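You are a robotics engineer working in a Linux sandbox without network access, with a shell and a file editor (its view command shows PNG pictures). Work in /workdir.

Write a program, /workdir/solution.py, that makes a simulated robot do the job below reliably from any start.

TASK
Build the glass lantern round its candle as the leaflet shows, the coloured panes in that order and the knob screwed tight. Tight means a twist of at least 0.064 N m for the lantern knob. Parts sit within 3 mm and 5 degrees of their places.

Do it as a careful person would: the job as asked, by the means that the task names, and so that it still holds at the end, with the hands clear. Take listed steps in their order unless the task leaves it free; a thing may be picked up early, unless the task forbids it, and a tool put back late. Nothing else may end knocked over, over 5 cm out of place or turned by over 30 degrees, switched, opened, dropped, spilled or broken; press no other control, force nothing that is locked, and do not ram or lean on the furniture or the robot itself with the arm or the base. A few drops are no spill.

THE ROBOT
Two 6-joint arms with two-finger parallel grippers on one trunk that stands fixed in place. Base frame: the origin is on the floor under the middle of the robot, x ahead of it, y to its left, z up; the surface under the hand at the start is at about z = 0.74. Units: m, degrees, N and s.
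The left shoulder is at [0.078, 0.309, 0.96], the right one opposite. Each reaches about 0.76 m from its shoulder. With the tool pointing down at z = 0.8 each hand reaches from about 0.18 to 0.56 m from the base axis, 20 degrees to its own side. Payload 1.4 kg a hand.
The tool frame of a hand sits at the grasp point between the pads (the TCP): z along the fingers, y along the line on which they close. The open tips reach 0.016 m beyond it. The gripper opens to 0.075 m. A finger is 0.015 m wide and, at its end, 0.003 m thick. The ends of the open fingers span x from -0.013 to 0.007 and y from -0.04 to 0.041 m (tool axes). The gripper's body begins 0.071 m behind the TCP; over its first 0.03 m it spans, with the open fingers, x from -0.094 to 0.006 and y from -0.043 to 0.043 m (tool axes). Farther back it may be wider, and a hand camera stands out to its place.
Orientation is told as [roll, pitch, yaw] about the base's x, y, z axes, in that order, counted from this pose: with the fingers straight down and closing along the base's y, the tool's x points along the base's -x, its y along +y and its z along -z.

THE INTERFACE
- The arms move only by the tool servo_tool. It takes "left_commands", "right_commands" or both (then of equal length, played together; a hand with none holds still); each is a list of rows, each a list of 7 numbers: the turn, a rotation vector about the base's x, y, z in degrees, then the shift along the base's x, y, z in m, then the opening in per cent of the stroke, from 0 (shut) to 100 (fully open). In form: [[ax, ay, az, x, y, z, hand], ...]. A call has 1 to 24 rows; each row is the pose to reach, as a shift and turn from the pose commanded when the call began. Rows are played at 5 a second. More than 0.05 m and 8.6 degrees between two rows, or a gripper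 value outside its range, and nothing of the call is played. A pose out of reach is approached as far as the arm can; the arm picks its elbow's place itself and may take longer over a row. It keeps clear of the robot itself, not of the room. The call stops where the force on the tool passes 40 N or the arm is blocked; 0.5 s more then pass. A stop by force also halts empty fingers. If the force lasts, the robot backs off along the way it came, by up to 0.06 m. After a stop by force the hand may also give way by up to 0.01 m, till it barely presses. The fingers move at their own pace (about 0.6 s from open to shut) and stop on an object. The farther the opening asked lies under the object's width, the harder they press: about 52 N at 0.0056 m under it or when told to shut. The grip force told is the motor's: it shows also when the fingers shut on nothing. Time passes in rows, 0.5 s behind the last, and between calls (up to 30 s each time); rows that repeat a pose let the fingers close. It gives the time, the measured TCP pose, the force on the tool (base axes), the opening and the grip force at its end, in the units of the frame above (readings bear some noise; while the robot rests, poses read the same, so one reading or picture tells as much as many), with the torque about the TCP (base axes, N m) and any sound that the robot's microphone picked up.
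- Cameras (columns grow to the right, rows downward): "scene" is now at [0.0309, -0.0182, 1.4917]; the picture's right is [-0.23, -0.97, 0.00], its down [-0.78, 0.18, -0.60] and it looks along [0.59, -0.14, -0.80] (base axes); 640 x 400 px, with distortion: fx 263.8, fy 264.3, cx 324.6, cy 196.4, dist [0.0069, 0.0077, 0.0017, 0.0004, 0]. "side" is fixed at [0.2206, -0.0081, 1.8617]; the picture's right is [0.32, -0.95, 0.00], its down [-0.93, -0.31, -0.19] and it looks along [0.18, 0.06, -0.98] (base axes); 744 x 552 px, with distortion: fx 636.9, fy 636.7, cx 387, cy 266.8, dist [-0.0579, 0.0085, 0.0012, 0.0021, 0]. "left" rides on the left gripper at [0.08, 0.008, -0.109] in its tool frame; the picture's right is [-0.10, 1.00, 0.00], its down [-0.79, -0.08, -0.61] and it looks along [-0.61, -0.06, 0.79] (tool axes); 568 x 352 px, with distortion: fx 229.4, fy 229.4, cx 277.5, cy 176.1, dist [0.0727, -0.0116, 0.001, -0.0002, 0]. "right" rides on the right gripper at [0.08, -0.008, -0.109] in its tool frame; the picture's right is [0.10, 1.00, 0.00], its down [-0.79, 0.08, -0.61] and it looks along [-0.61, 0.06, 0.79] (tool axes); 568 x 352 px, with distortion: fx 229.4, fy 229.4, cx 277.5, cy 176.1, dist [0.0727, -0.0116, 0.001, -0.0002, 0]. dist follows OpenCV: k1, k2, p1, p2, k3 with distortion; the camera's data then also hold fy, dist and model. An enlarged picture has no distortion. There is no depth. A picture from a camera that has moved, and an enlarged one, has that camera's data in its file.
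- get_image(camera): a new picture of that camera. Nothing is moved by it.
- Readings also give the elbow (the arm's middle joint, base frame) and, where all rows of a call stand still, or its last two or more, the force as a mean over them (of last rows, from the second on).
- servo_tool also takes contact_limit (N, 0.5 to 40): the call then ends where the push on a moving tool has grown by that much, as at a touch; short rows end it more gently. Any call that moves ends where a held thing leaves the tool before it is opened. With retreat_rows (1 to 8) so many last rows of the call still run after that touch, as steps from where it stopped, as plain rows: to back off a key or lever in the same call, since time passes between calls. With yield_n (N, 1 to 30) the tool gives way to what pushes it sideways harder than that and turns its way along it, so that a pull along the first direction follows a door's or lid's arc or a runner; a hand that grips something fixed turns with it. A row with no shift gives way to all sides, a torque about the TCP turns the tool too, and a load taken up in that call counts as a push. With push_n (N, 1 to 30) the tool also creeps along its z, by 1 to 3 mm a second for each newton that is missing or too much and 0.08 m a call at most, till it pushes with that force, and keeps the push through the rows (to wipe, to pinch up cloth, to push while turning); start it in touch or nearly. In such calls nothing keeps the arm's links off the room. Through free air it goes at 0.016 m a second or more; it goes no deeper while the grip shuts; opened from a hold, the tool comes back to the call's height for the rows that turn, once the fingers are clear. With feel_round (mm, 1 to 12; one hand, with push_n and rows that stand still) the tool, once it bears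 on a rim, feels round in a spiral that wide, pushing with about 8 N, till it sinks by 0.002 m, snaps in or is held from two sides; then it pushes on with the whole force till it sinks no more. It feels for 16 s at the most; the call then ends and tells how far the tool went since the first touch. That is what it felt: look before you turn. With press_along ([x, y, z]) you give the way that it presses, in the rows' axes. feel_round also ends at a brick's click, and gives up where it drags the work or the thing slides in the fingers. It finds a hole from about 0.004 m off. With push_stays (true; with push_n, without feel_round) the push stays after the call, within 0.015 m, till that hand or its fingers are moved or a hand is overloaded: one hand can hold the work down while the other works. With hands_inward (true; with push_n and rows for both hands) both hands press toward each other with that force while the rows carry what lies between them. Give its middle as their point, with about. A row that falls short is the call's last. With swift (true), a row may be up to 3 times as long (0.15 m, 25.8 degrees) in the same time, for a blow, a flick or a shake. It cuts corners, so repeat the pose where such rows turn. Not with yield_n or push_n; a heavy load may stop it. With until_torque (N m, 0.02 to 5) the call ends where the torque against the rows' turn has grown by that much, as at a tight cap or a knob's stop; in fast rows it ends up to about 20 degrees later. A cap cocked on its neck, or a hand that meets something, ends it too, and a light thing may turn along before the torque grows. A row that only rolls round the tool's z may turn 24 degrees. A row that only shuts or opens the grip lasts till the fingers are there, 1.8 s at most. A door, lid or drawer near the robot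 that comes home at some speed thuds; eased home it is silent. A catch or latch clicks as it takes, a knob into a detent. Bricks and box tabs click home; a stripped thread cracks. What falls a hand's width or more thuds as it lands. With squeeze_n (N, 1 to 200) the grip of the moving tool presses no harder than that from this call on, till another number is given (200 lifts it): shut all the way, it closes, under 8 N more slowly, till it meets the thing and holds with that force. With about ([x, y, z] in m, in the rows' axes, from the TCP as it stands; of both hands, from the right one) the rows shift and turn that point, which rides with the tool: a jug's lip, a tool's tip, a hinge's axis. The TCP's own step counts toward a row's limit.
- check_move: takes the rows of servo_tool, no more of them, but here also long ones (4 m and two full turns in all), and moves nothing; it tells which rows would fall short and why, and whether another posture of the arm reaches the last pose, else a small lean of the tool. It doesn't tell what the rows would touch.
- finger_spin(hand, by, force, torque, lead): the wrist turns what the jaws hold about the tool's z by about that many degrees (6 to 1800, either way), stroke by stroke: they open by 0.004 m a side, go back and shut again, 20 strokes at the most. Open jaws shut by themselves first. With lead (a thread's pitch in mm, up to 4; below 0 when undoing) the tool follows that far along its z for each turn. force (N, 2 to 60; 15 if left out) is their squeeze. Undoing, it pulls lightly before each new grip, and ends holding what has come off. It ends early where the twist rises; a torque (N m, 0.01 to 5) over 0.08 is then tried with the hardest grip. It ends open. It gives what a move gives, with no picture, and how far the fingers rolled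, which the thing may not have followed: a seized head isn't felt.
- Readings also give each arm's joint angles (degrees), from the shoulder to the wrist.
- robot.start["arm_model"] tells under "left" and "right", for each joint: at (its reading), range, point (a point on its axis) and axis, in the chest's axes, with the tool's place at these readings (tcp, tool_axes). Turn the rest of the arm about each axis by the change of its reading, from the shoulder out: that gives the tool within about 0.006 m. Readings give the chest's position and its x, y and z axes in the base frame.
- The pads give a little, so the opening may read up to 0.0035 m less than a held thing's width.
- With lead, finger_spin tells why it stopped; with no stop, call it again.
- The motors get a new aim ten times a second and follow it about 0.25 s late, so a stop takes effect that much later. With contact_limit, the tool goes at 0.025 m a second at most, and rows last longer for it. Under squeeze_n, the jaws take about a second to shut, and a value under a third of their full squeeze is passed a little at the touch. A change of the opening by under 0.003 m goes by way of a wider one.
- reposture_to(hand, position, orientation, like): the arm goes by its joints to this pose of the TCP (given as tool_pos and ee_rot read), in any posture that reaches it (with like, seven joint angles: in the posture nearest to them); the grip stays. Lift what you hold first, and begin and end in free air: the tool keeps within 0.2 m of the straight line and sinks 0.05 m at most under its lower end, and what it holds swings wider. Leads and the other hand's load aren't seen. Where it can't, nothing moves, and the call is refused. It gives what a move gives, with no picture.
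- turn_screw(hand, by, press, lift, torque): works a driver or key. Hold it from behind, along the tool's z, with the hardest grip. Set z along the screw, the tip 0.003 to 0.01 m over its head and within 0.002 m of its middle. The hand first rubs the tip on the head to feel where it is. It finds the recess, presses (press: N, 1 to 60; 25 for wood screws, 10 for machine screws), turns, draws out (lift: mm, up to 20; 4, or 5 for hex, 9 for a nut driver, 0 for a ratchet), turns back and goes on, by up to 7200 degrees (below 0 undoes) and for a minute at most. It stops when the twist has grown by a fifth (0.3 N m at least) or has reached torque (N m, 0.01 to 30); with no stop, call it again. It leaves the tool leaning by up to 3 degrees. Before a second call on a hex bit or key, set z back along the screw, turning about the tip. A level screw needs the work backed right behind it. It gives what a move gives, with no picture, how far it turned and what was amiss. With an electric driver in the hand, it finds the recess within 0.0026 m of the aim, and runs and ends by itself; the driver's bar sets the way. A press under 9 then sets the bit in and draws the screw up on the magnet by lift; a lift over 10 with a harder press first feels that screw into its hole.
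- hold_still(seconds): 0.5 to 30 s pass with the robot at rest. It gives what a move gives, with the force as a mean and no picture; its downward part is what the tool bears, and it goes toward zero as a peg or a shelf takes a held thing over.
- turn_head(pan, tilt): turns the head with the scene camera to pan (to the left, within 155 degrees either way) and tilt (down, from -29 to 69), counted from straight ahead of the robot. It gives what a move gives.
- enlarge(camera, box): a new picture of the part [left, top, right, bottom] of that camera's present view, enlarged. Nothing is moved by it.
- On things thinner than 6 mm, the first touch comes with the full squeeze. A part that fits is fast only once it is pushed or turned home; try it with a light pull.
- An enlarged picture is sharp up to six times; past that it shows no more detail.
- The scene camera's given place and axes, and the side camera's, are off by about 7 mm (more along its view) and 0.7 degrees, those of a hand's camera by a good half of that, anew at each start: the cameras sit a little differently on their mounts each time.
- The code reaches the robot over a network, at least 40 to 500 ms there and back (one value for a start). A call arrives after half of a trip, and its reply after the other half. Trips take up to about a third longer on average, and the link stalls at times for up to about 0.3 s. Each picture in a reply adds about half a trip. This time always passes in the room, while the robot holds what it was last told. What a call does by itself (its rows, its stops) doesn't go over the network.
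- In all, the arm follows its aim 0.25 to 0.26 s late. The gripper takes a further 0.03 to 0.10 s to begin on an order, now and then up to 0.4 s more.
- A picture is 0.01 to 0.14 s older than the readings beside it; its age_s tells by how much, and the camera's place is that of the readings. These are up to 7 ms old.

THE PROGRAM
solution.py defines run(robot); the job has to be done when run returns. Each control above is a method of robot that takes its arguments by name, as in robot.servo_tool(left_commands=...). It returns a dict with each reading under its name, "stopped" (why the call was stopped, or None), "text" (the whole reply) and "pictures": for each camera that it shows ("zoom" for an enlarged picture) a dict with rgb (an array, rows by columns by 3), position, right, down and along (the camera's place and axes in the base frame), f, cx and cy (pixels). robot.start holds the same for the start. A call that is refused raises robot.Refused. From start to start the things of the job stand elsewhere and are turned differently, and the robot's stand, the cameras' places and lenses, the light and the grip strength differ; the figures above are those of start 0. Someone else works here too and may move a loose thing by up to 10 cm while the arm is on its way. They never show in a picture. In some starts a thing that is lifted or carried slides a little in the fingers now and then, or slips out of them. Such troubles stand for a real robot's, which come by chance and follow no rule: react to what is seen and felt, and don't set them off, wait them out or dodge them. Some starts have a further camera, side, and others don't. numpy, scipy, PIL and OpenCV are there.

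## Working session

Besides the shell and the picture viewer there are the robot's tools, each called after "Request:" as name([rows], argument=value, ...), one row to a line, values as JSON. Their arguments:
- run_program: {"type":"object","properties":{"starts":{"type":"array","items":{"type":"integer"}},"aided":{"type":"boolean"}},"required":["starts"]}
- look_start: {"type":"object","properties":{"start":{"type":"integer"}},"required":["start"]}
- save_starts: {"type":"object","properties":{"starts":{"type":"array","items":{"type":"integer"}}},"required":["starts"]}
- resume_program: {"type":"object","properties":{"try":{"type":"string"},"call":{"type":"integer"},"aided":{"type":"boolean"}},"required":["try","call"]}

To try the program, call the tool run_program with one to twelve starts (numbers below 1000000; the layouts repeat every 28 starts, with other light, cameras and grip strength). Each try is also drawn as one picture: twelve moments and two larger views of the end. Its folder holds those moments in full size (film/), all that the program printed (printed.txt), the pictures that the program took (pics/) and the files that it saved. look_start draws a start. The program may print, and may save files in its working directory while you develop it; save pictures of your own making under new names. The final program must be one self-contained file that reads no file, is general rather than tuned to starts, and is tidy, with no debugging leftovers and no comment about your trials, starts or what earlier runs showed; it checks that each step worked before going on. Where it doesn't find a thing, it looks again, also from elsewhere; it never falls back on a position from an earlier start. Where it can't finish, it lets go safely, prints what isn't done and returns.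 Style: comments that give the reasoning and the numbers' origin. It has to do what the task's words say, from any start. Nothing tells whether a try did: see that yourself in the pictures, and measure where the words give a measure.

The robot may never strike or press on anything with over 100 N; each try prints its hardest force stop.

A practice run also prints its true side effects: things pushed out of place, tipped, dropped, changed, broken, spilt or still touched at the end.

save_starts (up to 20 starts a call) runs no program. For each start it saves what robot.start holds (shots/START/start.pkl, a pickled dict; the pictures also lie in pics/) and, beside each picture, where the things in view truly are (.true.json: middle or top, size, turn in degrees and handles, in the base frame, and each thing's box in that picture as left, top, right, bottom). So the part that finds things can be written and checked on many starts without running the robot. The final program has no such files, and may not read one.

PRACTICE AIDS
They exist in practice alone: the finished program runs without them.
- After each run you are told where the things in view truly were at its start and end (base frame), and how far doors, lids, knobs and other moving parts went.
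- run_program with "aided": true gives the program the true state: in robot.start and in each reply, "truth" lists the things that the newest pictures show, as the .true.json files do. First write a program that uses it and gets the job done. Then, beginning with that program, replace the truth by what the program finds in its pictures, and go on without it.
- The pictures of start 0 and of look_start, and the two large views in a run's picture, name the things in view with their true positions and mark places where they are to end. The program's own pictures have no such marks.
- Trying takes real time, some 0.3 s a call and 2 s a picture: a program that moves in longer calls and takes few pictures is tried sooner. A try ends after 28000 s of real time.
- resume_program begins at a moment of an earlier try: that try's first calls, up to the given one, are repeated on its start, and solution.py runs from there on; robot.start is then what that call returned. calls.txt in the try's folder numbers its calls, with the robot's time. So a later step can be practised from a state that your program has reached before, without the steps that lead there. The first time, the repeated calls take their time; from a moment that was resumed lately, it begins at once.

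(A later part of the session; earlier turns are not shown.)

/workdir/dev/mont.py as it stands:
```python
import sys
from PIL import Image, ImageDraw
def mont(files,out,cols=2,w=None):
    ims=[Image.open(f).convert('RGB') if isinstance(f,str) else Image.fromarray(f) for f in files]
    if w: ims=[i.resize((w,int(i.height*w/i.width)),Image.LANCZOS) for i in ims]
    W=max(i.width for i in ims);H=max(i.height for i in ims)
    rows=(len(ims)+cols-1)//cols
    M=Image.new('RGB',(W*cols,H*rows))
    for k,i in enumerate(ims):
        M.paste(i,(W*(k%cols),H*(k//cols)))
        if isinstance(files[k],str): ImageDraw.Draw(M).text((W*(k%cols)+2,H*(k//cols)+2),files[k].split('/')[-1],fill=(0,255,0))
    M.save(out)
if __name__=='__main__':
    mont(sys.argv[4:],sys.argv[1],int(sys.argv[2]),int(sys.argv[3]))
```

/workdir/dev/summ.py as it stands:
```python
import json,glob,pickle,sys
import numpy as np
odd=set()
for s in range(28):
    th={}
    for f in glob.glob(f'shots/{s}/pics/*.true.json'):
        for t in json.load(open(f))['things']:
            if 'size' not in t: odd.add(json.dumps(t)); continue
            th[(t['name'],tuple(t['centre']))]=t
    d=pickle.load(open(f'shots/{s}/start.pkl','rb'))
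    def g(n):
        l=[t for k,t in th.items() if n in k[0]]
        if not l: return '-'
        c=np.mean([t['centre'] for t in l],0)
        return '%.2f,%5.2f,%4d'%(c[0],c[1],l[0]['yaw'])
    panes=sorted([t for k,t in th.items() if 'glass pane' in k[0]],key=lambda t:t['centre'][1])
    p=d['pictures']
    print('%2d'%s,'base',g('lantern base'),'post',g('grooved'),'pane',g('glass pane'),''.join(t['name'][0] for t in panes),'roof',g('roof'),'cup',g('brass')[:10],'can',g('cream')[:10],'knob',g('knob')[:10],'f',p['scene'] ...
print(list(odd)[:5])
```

View /workdir/view/a.png

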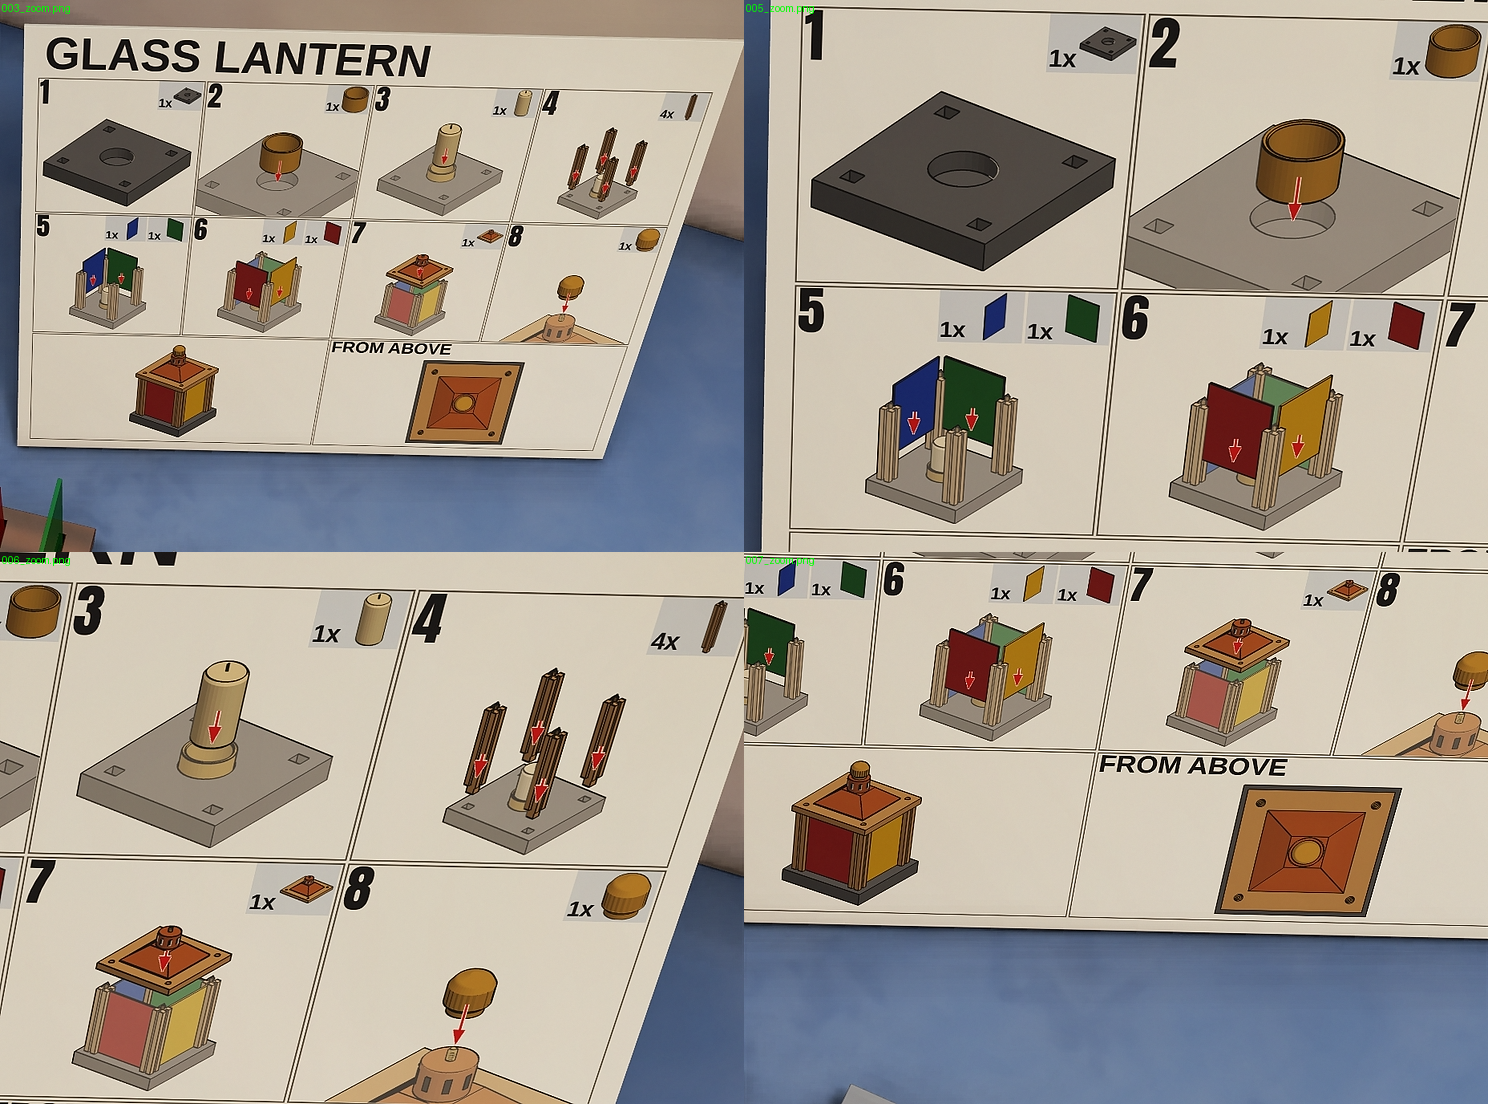

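View /workdir/view/b.png

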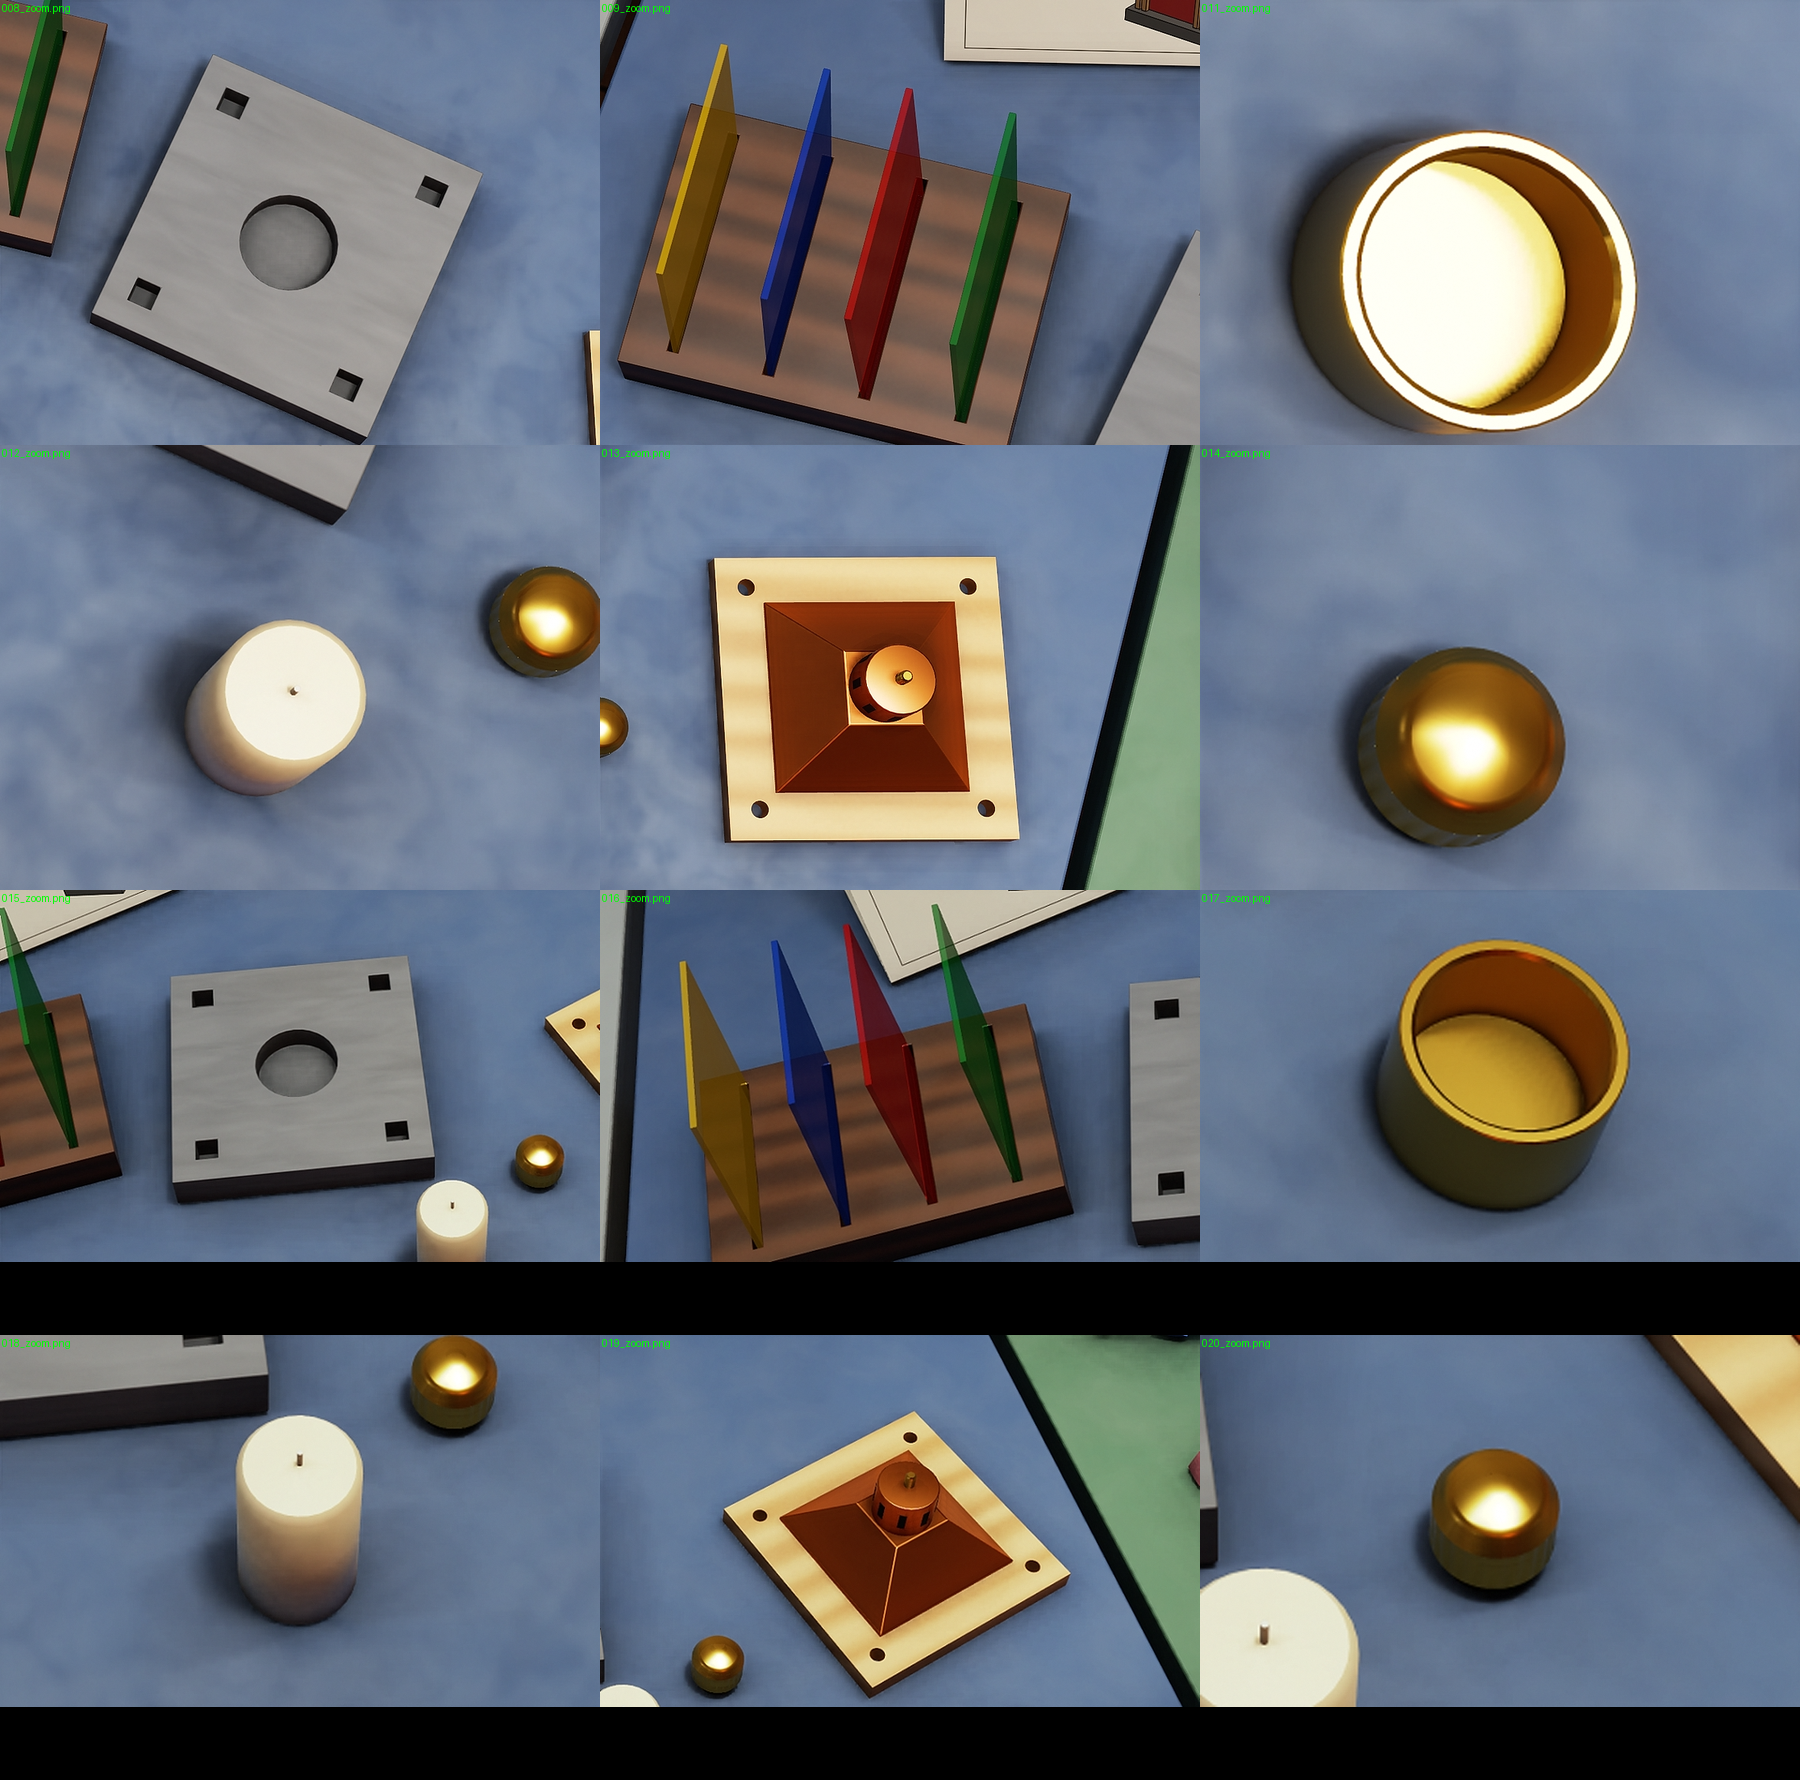

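```bash
cd /workdir; cat > dev/kin0.py <<'E'
import pickle,numpy as np
from scipy.spatial.transform import Rotation as Ro
np.set_printoptions(precision=4,suppress=True,linewidth=160)
# bring the arm model to zero angles and print the geometry
for s in (0,4,8):
  d=pickle.load(open(f'shots/{s}/start.pkl','rb'))
  for h in ('left','right'):
    m=d['arm_model'][h]
    P=np.array(m['point']);A=np.array(m['axis']);at=np.array(m['at']);tcp=np.array(m['tcp']);R=np.array(m['tool_axes']).T
    tgt=np.array([0,0,0,90,90,90,0.])
    for j in range(7):
        if j==2: continue
        r=Ro.from_rotvec(A[j]/np.linalg.norm(A[j])*np.radians(tgt[j]-at[j])).as_matrix()
        P[j+1:]=(P[j+1:]-P[j])@r.T+P[j];A[j+1:]=A[j+1:]@r.T;tcp=r@(tcp-P[j])+P[j];R=r@R
    print(s,h,P[[0,1,3,4,5,6]].round(4).tolist(),tcp); 
    if s==0: print(A[[0,1,3,4,5,6]].round(3).tolist(),R.round(3).tolist())
    p=d['pictures'][h]; R=np.array(m['tool_axes']).T
    print('   cam',R.T@(p['position']-np.array(d[h+'_tool_pos'])),R.T@p['right'],R.T@p['down'],R.T@p['along'],p['cx'],p['cy'],p['dist'])
E
python3 dev/kin0.py
```

```text
0 left [[0.06, 0.3, -0.0409], [0.08, 0.3, -0.0], [0.0799, 0.3, 0.264], [0.325, 0.2999, 0.3241], [0.3644, 0.3, 0.25], [0.325, 0.3, 0.2148]] [0.281  0.3    0.0837]
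[[0.0, 0.0, -1.0], [-0.0, 1.0, 0.0], [-0.0, 1.0, -0.0], [-0.0, 1.0, -0.0], [1.0, 0.0, 0.0], [-0.0, -0.0, 1.0]] [[-1.0, 0.0, 0.0], [0.0, 1.0, 0.0], [-0.0, 0.0, -1.0]]
   cam [ 0.0794  0.0087 -0.1099] [-0.0982  0.9951  0.0007] [-0.7875 -0.0772 -0.6116] [-0.6085 -0.0606  0.7911] 277.5 176.1 [ 0.0727 -0.0116  0.001  -0.0002  0.    ]
0 right [[0.06, -0.3, -0.0409], [0.08, -0.3, 0.0], [0.08, -0.3, 0.264], [0.325, -0.3, 0.324], [0.3645, -0.2999, 0.25], [0.325, -0.3, 0.2147]] [ 0.281  -0.3     0.0837]
[[0.0, 0.0, 1.0], [-0.0, 1.0, 0.0], [-0.0, 1.0, 0.0], [-0.0, 1.0, 0.0], [-1.0, -0.0, -0.0], [0.0, 0.0, -1.0]] [[-1.0, -0.0, 0.0], [-0.0, 1.0, 0.0], [-0.0, 0.0, -1.0]]
   cam [ 0.0794 -0.0077 -0.1092] [0.0968 0.9954 0.0006] [-0.7875  0.077  -0.6115] [-0.6087  0.0587  0.7913] 277.5 176.1 [ 0.0727 -0.0116  0.001  -0.0002  0.    ]
4 left [[0.06, 0.3, -0.0409], [0.08, 0.3, -0.0], [0.08, 0.2999, 0.264], [0.325, 0.3, 0.324], [0.3645, 0.3, 0.2501], [0.325, 0.3, 0.2147]] [0.281  0.3    0.0838]
   cam [ 0.0803  0.0085 -0.1096] [-0.0974  0.9954 -0.    ] [-0.7867 -0.077  -0.6125] [-0.6095 -0.0596  0.7905] 277.5 176.1 [ 0.0727 -0.0116  0.001  -0.0002  0.    ]
4 right [[0.06, -0.3, -0.0409], [0.08, -0.3, 0.0], [0.08, -0.3, 0.264], [0.325, -0.2999, 0.324], [0.3646, -0.3, 0.25], [0.325, -0.3, 0.2147]] [ 0.281  -0.3001  0.0837]
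   cam [ 0.0797 -0.0073 -0.1094] [ 0.0976  0.9953 -0.0002] [-0.787   0.0771 -0.6121] [-0.6092  0.0598  0.7908] 277.5 176.1 [ 0.0727 -0.0116  0.001  -0.0002  0.    ]
8 left [[0.06, 0.3, -0.0409], [0.08, 0.3, 0.0], [0.08, 0.3, 0.264], [0.325, 0.3, 0.324], [0.3645, 0.3, 0.25], [0.3249, 0.3, 0.2147]] [0.281  0.3    0.0837]
   cam [ 0.0799  0.0071 -0.1098] [-0.0973  0.9952  0.0001] [-0.7871 -0.0768 -0.612 ] [-0.6091 -0.0596  0.7909] 277.5 176.1 [ 0.0727 -0.0116  0.001  -0.0002  0.    ]
8 right [[0.06, -0.3, -0.0409], [0.08, -0.3, 0.0], [0.08, -0.3, 0.264], [0.325, -0.3, 0.324], [0.3645, -0.3, 0.25], [0.325, -0.3001, 0.2147]] [ 0.281  -0.3     0.0837]
   cam [ 0.0803 -0.0083 -0.1094] [ 0.0978  0.9953 -0.0002] [-0.7868  0.0772 -0.6123] [-0.6093  0.0601  0.7907] 277.5 176.1 [ 0.0727 -0.0116  0.001  -0.0002  0.    ]
```

Request:
save_starts(starts=[28,29,58,87,1004,20005,300006,777777,4321,999])

```text
shots/28: start.pkl, pics/000_scene.true.json, pics/000_right.true.json, pics/000_left.true.json, pics/000_side.true.json
shots/29: start.pkl, pics/000_scene.true.json, pics/000_right.true.json, pics/000_left.true.json, pics/000_side.true.json
shots/58: start.pkl, pics/000_scene.true.json, pics/000_right.true.json, pics/000_left.true.json, pics/000_side.true.json
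shots/87: start.pkl, pics/000_scene.true.json, pics/000_right.true.json, pics/000_left.true.json, pics/000_side.true.json
shots/1004: start.pkl, pics/000_scene.true.json, pics/000_right.true.json, pics/000_left.true.json, pics/000_side.true.json
shots/20005: start.pkl, pics/000_scene.true.json, pics/000_right.true.json, pics/000_left.true.json, pics/000_side.true.json
shots/300006: start.pkl, pics/000_scene.true.json, pics/000_right.true.json, pics/000_left.true.json, pics/000_side.true.json
shots/777777: start.pkl, pics/000_scene.true.json, pics/000_right.true.json, pics/000_left.true.json, pics/000_side.true.json
shots/4321: start.pkl, pics/000_scene.true.json, pics/000_right.true.json, pics/000_left.true.json, pics/000_side.true.json
shots/999: start.pkl, pics/000_scene.true.json, pics/000_right.true.json, pics/000_left.true.json, pics/000_side.true.json
```

```bash
cd /workdir; sed -i 's/for s in range(28):/for s in [int(a) for a in sys.argv[1:]] or range(28):/; s/^print(list(odd).*//' dev/summ.py; python3 dev/summ.py 0 28 1 29 58 87 1004 20005 300006 777777 4321 999; python3 dev/mont.py view/a.png 5 400 $(for i in 10 11 12 13 14 15 16 17 18 19 20 21 22 23 24 25 26 27 28 29 58 87 1004 20005 300006; do echo shots/$i/pics/000_scene.png; done)
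```

```text
 0 base 0.54,-0.06, -97 post 0.36, 0.14, -99 pane 0.56, 0.14,   4 grby roof 0.51,-0.31, -71 cup 0.35,-0.29 can 0.40,-0.12 knob 0.45,-0.18 f 263.8 229.4 229.4 (352, 568) [ 0.03 -0.02  1.49] [ 0.22 -0.01  1.86]
28 base 0.54,-0.06, -97 post 0.36, 0.14, -99 pane 0.56, 0.14,   4 grby roof 0.51,-0.31, -71 cup 0.35,-0.29 can 0.40,-0.12 knob 0.45,-0.18 f 288.1 229.4 229.4 (352, 568) [ 0.02 -0.02  1.48] [-0.09  0.36  1.66]
 1 base 0.42,-0.03,  12 post 0.38, 0.22, -92 pane 0.53, 0.22, -11 grby roof 0.51,-0.27,  23 cup 0.37,-0.23 can 0.57, 0.07 knob 0.37,-0.15 f 329.2 229.4 229.4 (352, 568) [ 0.03 -0.    1.48] [0.13 0.56 1.62]
29 base 0.42,-0.03,  12 post 0.38, 0.22, -92 pane 0.53, 0.22, -11 grby roof 0.51,-0.27,  23 cup 0.37,-0.23 can 0.57, 0.07 knob 0.37,-0.15 f 334.4 229.4 229.4 (352, 568) [ 0.03 -0.01  1.48] [ 0.86 -0.34  1.58]
58 base 0.54, 0.04,  -9 post 0.35, 0.27, -86 pane 0.59, 0.28,  38 grby roof 0.58,-0.17, 100 cup 0.38,-0.15 can 0.40, 0.06 knob 0.45,-0.14 f 254.8 229.4 229.4 (352, 568) [ 0.02 -0.    1.48] [ 0.14 -1.23  1.81]
87 base 0.40,-0.04, -80 post 0.32, 0.20, -80 pane 0.50, 0.20,  38 grby roof 0.53,-0.22,  92 cup 0.25,-0.06 can 0.26, 0.05 knob 0.40,-0.18 f 301.8 229.4 229.4 (352, 568) [0.02 0.01 1.48] [0.65 0.59 1.65]
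1004 base 0.57, 0.05,   8 post 0.36, 0.25, -98 pane 0.54, 0.30,  -8 grby roof 0.48,-0.15, 170 cup 0.64,-0.13 can 0.40, 0.08 knob 0.34,-0.18 f 245.7 229.4 229.4 (352, 568) [0.02 0.   1.48] [-0.01 -0.78  2.2 ]
20005 base 0.50, 0.10, -77 post 0.36, 0.22, -94 pane 0.57, 0.31,   9 grby roof 0.48,-0.09,  -2 cup 0.29, 0.20 can 0.30,-0.15 knob 0.36,-0.01 f 250.6 229.4 229.4 (352, 568) [0.02 0.02 1.48] [0.74 0.6  1.49]
300006 base 0.56,-0.03,-168 post 0.40, 0.18, -89 pane 0.53, 0.20,  10 grby roof 0.45,-0.23, 118 cup 0.35, 0.03 can 0.37,-0.04 knob 0.29,-0.17 f 291.6 229.4 229.4 (352, 568) [0.03 0.   1.49] [0.16 0.62 1.6 ]
777777 base 0.53, 0.00, -84 post 0.35, 0.17, -84 pane 0.53, 0.19,  -4 grby roof 0.60,-0.22, 178 cup 0.40,-0.23 can 0.38,-0.12 knob 0.48,-0.15 f 274.1 229.4 229.4 (352, 568) [0.03 0.01 1.48] [ 0.82 -0.57  1.42]
4321 base 0.54,-0.10, 155 post 0.32, 0.09, -79 pane 0.49, 0.15,  31 grby roof 0.52,-0.36,-102 cup 0.38,-0.10 can 0.30,-0.37 knob 0.33,-0.21 f 251.3 229.4 229.4 (352, 568) [ 0.03 -0.02  1.49] [-0.19 -1.39  1.74]
999 base 0.42,-0.12,  12 post 0.29, 0.10,-100 pane 0.45, 0.14,  25 grby roof 0.47,-0.34, 108 cup 0.29,-0.07 can 0.27,-0.25 knob 0.34,-0.36 f 301.7 229.4 229.4 (352, 568) [ 0.02 -0.02  1.48] [0.15 0.51 1.68]
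```

View /workdir/view/a.png

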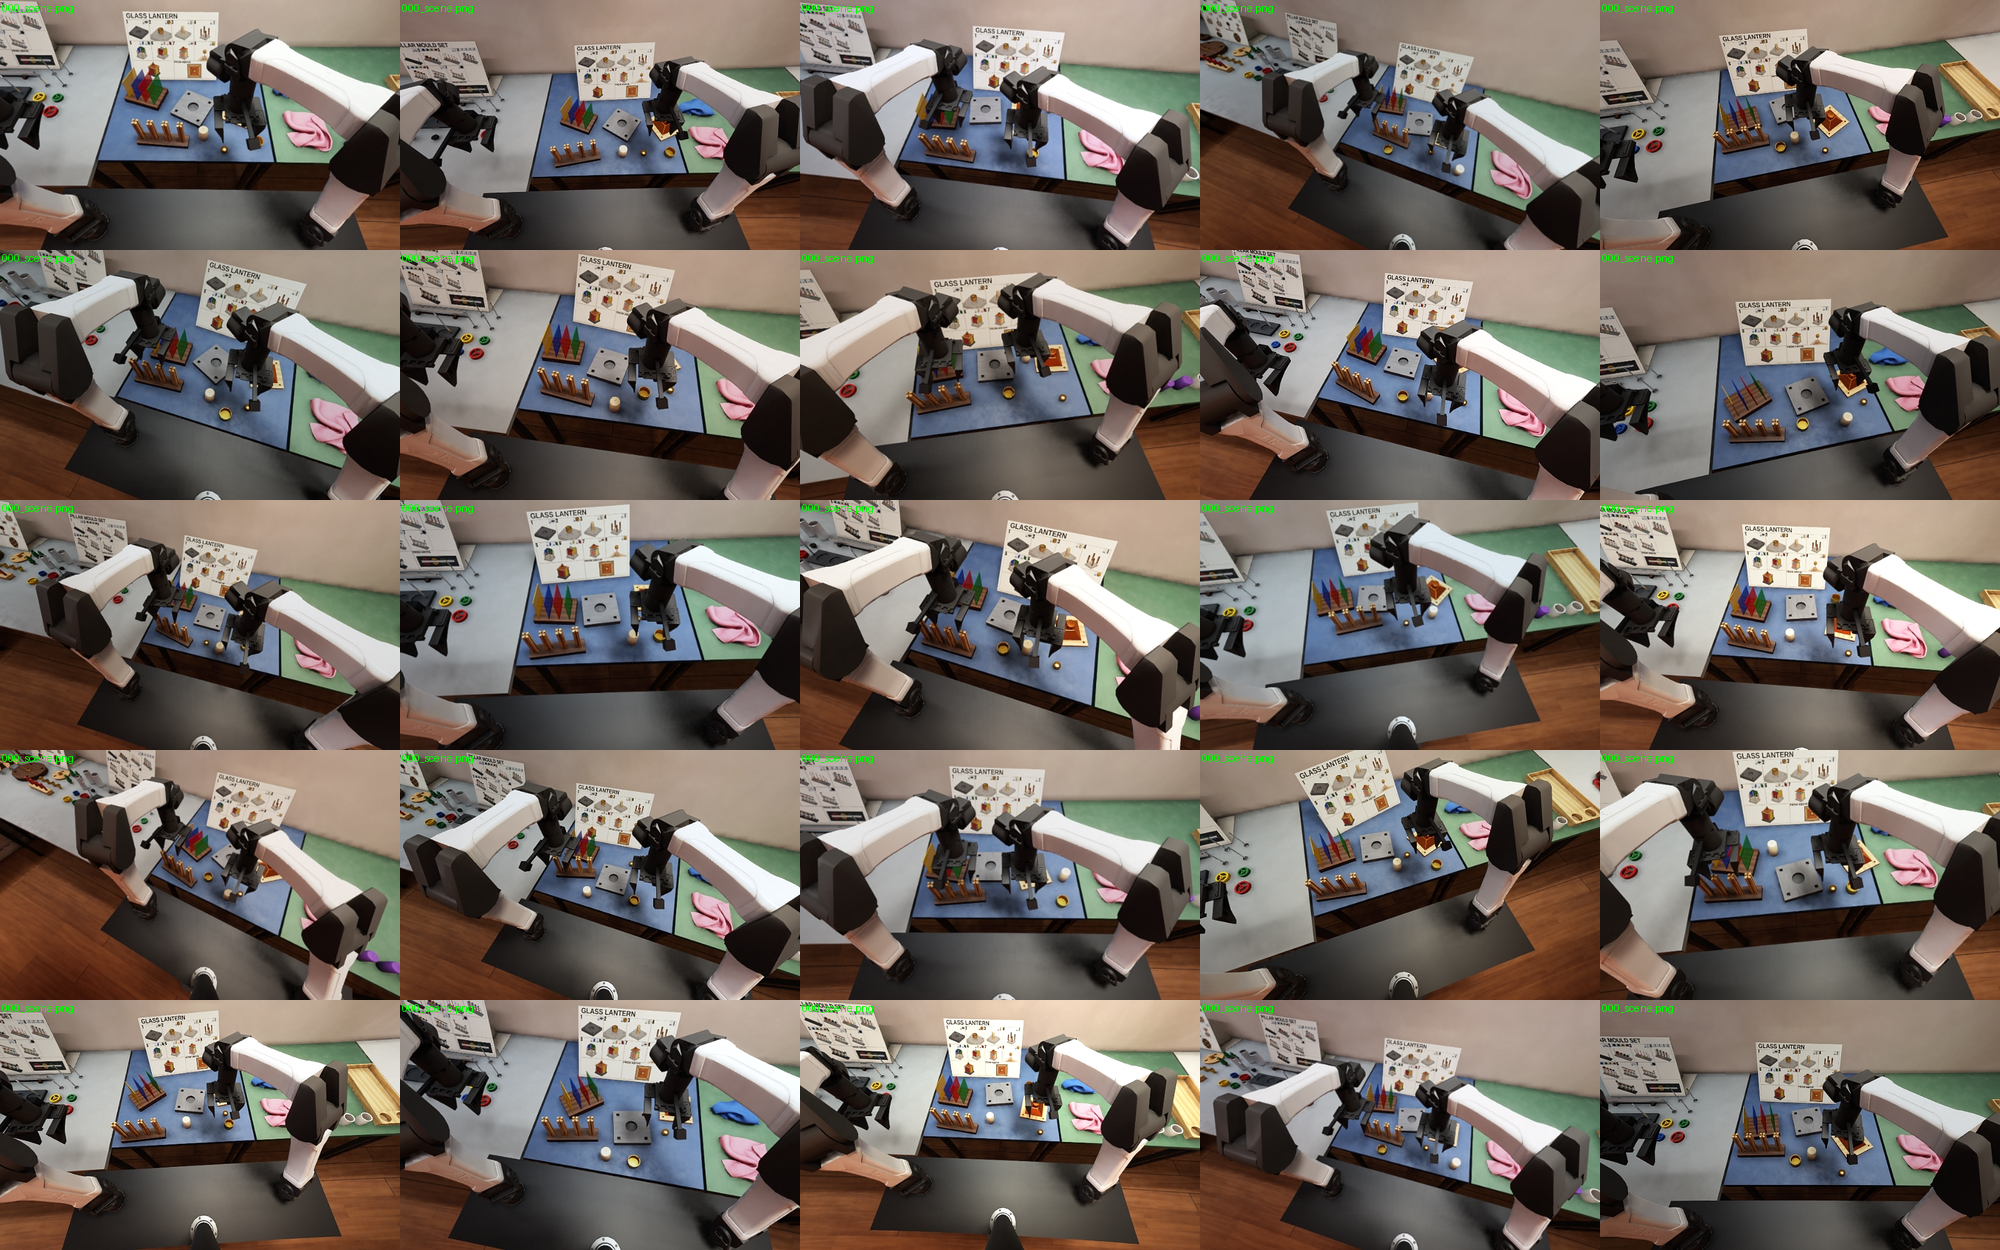

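```bash
cd /workdir; mkdir -p src exp; cat > exp/base.py <<'E'
import numpy as np, cv2, pickle, time
from scipy.spatial.transform import Rotation as Ro
np.set_printoptions(precision=4,suppress=True,linewidth=200)
D=np.pi/180
def rot(v): return cv2.Rodrigues(np.asarray(v,float))[0]
def rotvec(R): return Ro.from_matrix(R).as_rotvec()
def Rx(a): return rot([a,0,0])
def Ry(a): return rot([0,a,0])
def Rz(a): return rot([0,0,a])
def pose(R=np.eye(3),p=(0,0,0)):
    T=np.eye(4);T[:3,:3]=R;T[:3,3]=p;return T
inv=np.linalg.inv
R0=np.diag([-1.,1,-1])
SIDE={'left':1,'right':-1}
def fk(h,q,frames=False):
    T=pose(Rz(q[0]),[0.06,0.3*SIDE[h],0.96]);F=[T]
    for R,p in ((Ry(q[1]),[.02,0,0]),(Ry(q[2]),[0,0,.264]),(Ry(q[3]),[.245,0,.06]),(Rx(q[4]),[0,0,-.074]),(Rz(q[5]),[0,0,0]),(R0,[-.044,0,-.1663])):
        T=T@pose(R,p);F.append(T)
    return F if frames else T
LO=np.array([-148,-88,-88,-178,-88,-118])*D;HI=np.array([148,118,85,-2,88,118])*D
def ik(h,T):
    R=T[:3,:3]@R0; W=T[:3,3]-R@[-.044,0,-.1663]-[0.06,0.3*SIDE[h],0.96]
    q1=np.arctan2(W[1],W[0]); M=Rz(-q1)@R
    q5=-np.arcsin(np.clip(M[1,2],-1,1)); ph=np.arctan2(M[0,2],M[2,2]); q6=np.arctan2(M[1,0],M[1,1])
    x=np.hypot(W[0],W[1])-.02+.074*np.sin(ph); z=W[2]+.074*np.cos(ph)
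    a=.264;b=np.hypot(.245,.06);d=np.hypot(x,z);c=(d*d-a*a-b*b)/(2*a*b)
    if abs(c)>1: return None
    e=np.arccos(c); q2=np.arctan2(x,z)-np.arctan2(b*np.sin(e),a+b*np.cos(e)); q3=e-np.arctan2(.245,.06)
    q=np.array([q1,q2,q3,ph-q2-q3,q5,q6])
    return q if (q>=LO).all() and (q<=HI).all() else None
def readq(r,h):
    a=np.array(r[h+'_joint angles']);s=SIDE[h]
    return np.array([-s*a[0],a[1],a[3]-90,a[4]-90,s*(a[5]-90),s*a[6]])*D
def readT(r,h):
    return pose(Ro.from_euler('xyz',r[h+'_ee_rot'],degrees=True).as_matrix()@R0,r[h+'_tool_pos'])
def tool(p,yaw=0,pitch=0,roll=0):
    return pose(Rz(yaw*D)@Ry(-pitch*D)@Rz(roll*D)@R0,p)
def proj(p,X):
    d=np.array(X)-p['position']; z=d@p['along']
    return p['cx']+p['f']*(d@p['right'])/z, p['cy']+p['f']*(d@p['down'])/z, z
class Bot:
    def __init__(s,robot):
        s.robot=robot;s.r=robot.start;s.cmd={h:readT(s.r,h) for h in SIDE};s.open={h:100 for h in SIDE};s.log=[];s.n=0
    def rec(s,kind,r,**k):
        s.n+=1
        if 'time' in r: s.r=r
        e={a:b for a,b in s.r.items() if a!='pictures'};e.update(kind=kind,n=s.n,cmd={h:s.cmd[h].copy() for h in SIDE},pictures=r.get('pictures'),truth=r.get('truth'),**k);s.log.append(e)
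    def rows(s,h,Ts,op=None,**k):
        if op is not None: s.open[h]=op
        for i in range(0,len(Ts),24):
            C=s.cmd[h]
            rows=[[*map(float,rotvec(T[:3,:3]@C[:3,:3].T)/D),*map(float,T[:3,3]-C[:3,3]),s.open[h]] for T in Ts[i:i+24]]
            r=s.robot.servo_tool(**{h+'_commands':rows},**k); s.cmd[h]=Ts[i:i+24][-1].copy(); s.rec('move',r,h=h)
            if r['stopped'] or 'out of reach' in r['text']: print('!!',r['stopped'],[l for l in r['text'].split('\n') if 'reach' in l]); break
        return r
    def line(s,h,T,op=None,v=.03,hold=0,**k):
        C=s.cmd[h];w=rotvec(T[:3,:3]@C[:3,:3].T);d=T[:3,3]-C[:3,3]
        n=max(1,int(np.ceil(max(np.linalg.norm(d)/v,np.linalg.norm(w)/(7*D)))))
        return s.rows(h,[pose(rot(w*i/n)@C[:3,:3],C[:3,3]+d*i/n) for i in range(1,n+1)]+[T]*hold,op,**k)
    def joint(s,h,T,op=None,hold=0):
        a=ik(h,s.cmd[h]);b=ik(h,T) if T.shape==(4,4) else T
        n=max(1,int(np.ceil(np.abs(b-a).sum()/(7*D))),int(np.ceil(np.abs(b-a)[:3].sum()/(3.5*D))))
        return s.rows(h,[fk(h,a+(b-a)*min(1,i/n)) for i in range(1,n+1+hold)],op)
    def img(s,c,**k):
        r=s.robot.get_image(camera=c);s.rec('img',r,cam=c,**k);return r['pictures'][c]
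    def zoom(s,c,p,X,size,**k):
        u,v,z=proj(p,X);H,W=p['rgb'].shape[:2];hh=min(max(size*p['f']/z/2,H/12),H/2);ww=hh*W/H
        u=np.clip(u,ww,W-ww);v=np.clip(v,hh,H-hh)
        r=s.robot.enlarge(camera=c,box=[int(u-ww),int(v-hh),int(u+ww),int(v+hh)]);s.rec('zoom',r,cam=c,**k);return r['pictures']['zoom']
    def save(s): pickle.dump(s.log,open('log.pkl','wb'))
E
cat > exp/e1.py <<'E'
def run(robot):
    import os
    print(os.getcwd(), os.cpu_count())
    b=Bot(robot); t0=time.time()
    tr=robot.start['truth']
    posts=[np.array(t['centre']) for t in tr if t['name']=='grooved post']
    base=[np.array(t['centre']) for t in tr if t['name']=='lantern base'][0]
    for h in SIDE: print(fk(h,readq(b.r,h))-readT(b.r,h), (ik(h,readT(b.r,h))-readq(b.r,h))/D)
    b.joint('right',tool([.3,-.45,.98],0,20))
    h='left'
    P=posts[0]; top=P+[0,0,.075]
    sc=b.img('scene'); b.zoom('scene',sc,posts[1],.2)
    for T in (tool(top+[0,0,.07],-9,0),tool(top+[0.02,0,.03],-9,0),tool(top+[0.0,0,.03],-9,30)):
        b.joint(h,T,hold=2); print((readq(b.r,h)-ik(h,b.cmd[h]))/D, readT(b.r,h)[:3,3]-T[:3,3])
        p=b.img(h); b.zoom(h,p,top-[0,0,.01],.05); b.zoom('scene',sc,top+[0,0,.05],.3)
    # small joint steps, to see the dead band
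    b.joint(h,tool([.42,.08,.99],-30,25),hold=2)
    q0=ik(h,b.cmd[h])
    for d in list(np.arange(0,3.1,.25))+list(np.arange(2.75,-3.1,-.25))+list(np.arange(-2.75,0.1,.25)):
        q=q0+d*D*np.array([1,-1,1,1,1,1]); r=b.rows(h,[fk(h,q)])
        print(d,((ik(h,readT(r,h))-q)/D).round(2),r[h+'_ft_force'],r[h+'_ft_torque'],r['time'])
    print(time.time()-t0)
    b.save()
E
cat exp/base.py exp/e1.py > solution.py
```

```text
(no output)
```

Request:
run_program(starts=[0], aided=true)

```text
start 0: the program ran to its end; ended at 76 s after 68 calls; force stops 0; side effects: none; picture: runs/005_start0/film.png
truly, at the start (base frame, m): lantern base middle [0.542, -0.06, 0.753], turned -97.0 degrees; grooved post middle [0.377, 0.224, 0.824], turned -99.0 degrees; grooved post middle [0.368, 0.17, 0.824], turned -99.0 degrees; grooved post middle [0.36, 0.117, 0.824], turned -99.0 degrees; grooved post middle [0.351, 0.064, 0.824], turned -99.0 degrees; red glass pane middle [0.558, 0.123, 0.809], turned 4.0 degrees; yellow glass pane middle [0.553, 0.203, 0.809], turned 4.0 degrees; green glass pane middle [0.561, 0.081, 0.809], turned 4.0 degrees; blue glass pane middle [0.556, 0.161, 0.809], turned 4.0 degrees; brass candle cup middle [0.352, -0.295, 0.756], turned 34.0 degrees; cream pillar candle middle [0.4, -0.121, 0.778], turned 85.0 degrees; lantern roof middle [0.505, -0.306, 0.776], turned -71.0 degrees; lantern knob middle [0.449, -0.185, 0.754], turned 88.0 degrees; red centring cap middle [0.524, 0.55, 0.747], turned -90.0 degrees; blue centring cap middle [0.524, 0.635, 0.747], turned -90.0 degrees; post holder middle [0.364, 0.144, 0.752], turned -99.0 degrees
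truly, at the end (base frame, m): lantern base middle [0.542, -0.06, 0.753], turned -97.0 degrees; grooved post middle [0.377, 0.224, 0.824], turned -99.0 degrees; grooved post middle [0.368, 0.17, 0.824], turned -99.0 degrees; grooved post middle [0.36, 0.117, 0.824], turned -99.0 degrees; grooved post middle [0.351, 0.064, 0.824], turned -99.0 degrees; red glass pane middle [0.558, 0.123, 0.809], turned 4.0 degrees; yellow glass pane middle [0.553, 0.203, 0.809], turned 4.0 degrees; green glass pane middle [0.561, 0.081, 0.809], turned 4.0 degrees; blue glass pane middle [0.556, 0.161, 0.809], turned 4.0 degrees; brass candle cup middle [0.352, -0.295, 0.756], turned 34.0 degrees; cream pillar candle middle [0.4, -0.121, 0.778], turned 85.0 degrees; lantern roof middle [0.505, -0.306, 0.776], turned -71.0 degrees; lantern knob middle [0.449, -0.185, 0.754], turned 88.0 degrees; post holder middle [0.364, 0.144, 0.752], turned -99.0 degrees; pane holder middle [0.557, 0.142, 0.754], turned -86.0 degrees; pink face cloth middle [0.43, -0.589, 0.757], its own corners [[0.424, -0.498, 0.743], [0.391, -0.613, 0.743], [0.5, -0.617, 0.753], [0.522, -0.501, 0.743]], 42% lying open

1.0 [ 0.12 -0.51  0.53  0.34  0.32  0.28] [-1.7, 0.0, -0.5] [0.0, -0.02, -0.01] 49.7
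0.75 [ 0.26 -0.65  0.68  0.15  0.13  0.17] [-1.1, 0.3, -0.6] [0.02, 0.02, 0.03] 50.6
0.5 [ 0.39 -0.82  0.84 -0.1  -0.01  0.15] [-1.6, 0.4, -0.2] [-0.05, -0.02, 0.01] 51.6
0.25 [ 0.13 -0.58  0.65  0.09  0.25  0.22] [-0.7, 0.5, -0.4] [0.01, -0.01, 0.03] 52.5
0.0 [ 0.28 -0.78  0.8  -0.22  0.24  0.29] [-0.8, -0.4, -0.3] [0.03, 0.01, 0.02] 53.5
-0.25 [ 0.08 -0.68  0.89  0.04  0.42  0.41] [-0.1, -0.1, -0.3] [-0.02, 0.02, -0.01] 54.4
-0.5 [ 0.14 -0.88  1.14 -0.26  0.44  0.55] [-1.4, 0.9, -0.9] [0.05, 0.03, 0.04] 55.4
-0.75 [ 0.26 -0.57  0.61  0.2   0.09  0.37] [-1.4, 1.0, -0.5] [0.04, -0.02, 0.0] 56.3
-1.0 [ 0.14 -0.73  0.85 -0.12  0.4   0.33] [-1.1, 0.4, -1.7] [0.0, 0.0, -0.04] 57.2
-1.25 [ 0.34 -0.63  0.71  0.16  0.14  0.35] [-1.4, 0.3, -0.5] [-0.03, 0.01, 0.05] 58.2
-1.5 [ 0.1  -0.74  0.9  -0.07  0.46  0.32] [-1.2, 1.4, -0.4] [-0.01, -0.02, -0.02] 59.1
-1.75 [ 0.27 -0.46  0.5   0.1   0.17  0.29] [0.2, 0.0, 0.2] [0.03, 0.01, 0.03] 60.0
-2.0 [ 0.14 -0.75  0.89 -0.14  0.31  0.33] [-2.1, 2.0, -1.4] [-0.04, -0.01, -0.02] 61.0
-2.25 [ 0.35 -0.37  0.26  0.37  0.05  0.36] [-0.8, 0.3, -1.1] [0.04, 0.0, -0.01] 61.9
-2.5 [ 0.17 -0.66  0.6   0.27  0.27  0.37] [-1.4, 1.0, -0.8] [0.0, 0.0, -0.01] 62.9
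-2.75 [ 0.16 -0.34  0.1   0.42 -0.04  0.32] [-2.4, 0.6, -0.7] [0.02, -0.03, 0.02] 63.8
-3.0 [ 0.18 -0.54  0.24  0.13  0.22  0.25] [-1.1, -0.5, -0.4] [-0.02, -0.02, 0.0] 64.7
-2.75 [ 0.03 -0.27 -0.    0.06 -0.03 -0.01] [-0.5, 0.7, -0.4] [0.03, -0.01, -0.02] 65.6
-2.5 [-0.05 -0.03 -0.27 -0.08 -0.26 -0.05] [0.3, -0.3, 0.2] [-0.01, 0.01, 0.02] 66.5
-2.25 [-0.25  0.17 -0.44 -0.17 -0.09 -0.08] [1.4, -1.2, 0.4] [-0.04, 0.02, 0.02] 67.4
-2.0 [-0.23  0.52 -0.54 -0.07 -0.07 -0.23] [0.5, -0.4, 0.3] [0.0, 0.0, -0.01] 68.4
-1.75 [-0.03  0.43  0.22 -0.4  -0.3  -0.26] [0.2, -0.1, 0.5] [-0.02, -0.05, -0.01] 69.3
-1.5 [-0.23  0.66 -0.04 -0.02 -0.04 -0.28] [-1.5, 0.2, -0.8] [0.02, -0.02, 0.0] 70.2
-1.25 [-0.2   0.65  0.01 -0.32 -0.09 -0.33] [0.7, -0.8, 0.4] [0.0, 0.02, -0.02] 71.2
-1.0 [-0.12  0.58 -0.19 -0.11 -0.18 -0.25] [2.8, 0.1, 1.3] [0.0, 0.05, -0.02] 72.1
-0.75 [-0.14  0.32  0.35 -0.43 -0.36 -0.35] [1.6, -0.5, 0.6] [0.01, 0.01, 0.0] 73.0
-0.5 [-0.04  0.67 -0.04 -0.04 -0.55 -0.46] [0.6, 0.0, 0.6] [0.01, 0.0, -0.03] 74.0
-0.25 [-0.26  0.75 -0.16 -0.25 -0.04 -0.37] [0.2, 0.5, -0.4] [-0.01, 0.02, -0.04] 75.0
0.0 [-0.39  0.89 -0.46 -0.03 -0.24 -0.27] [1.2, -1.2, 0.7] [0.05, 0.0, 0.05] 75.9
61.14990973472595
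```

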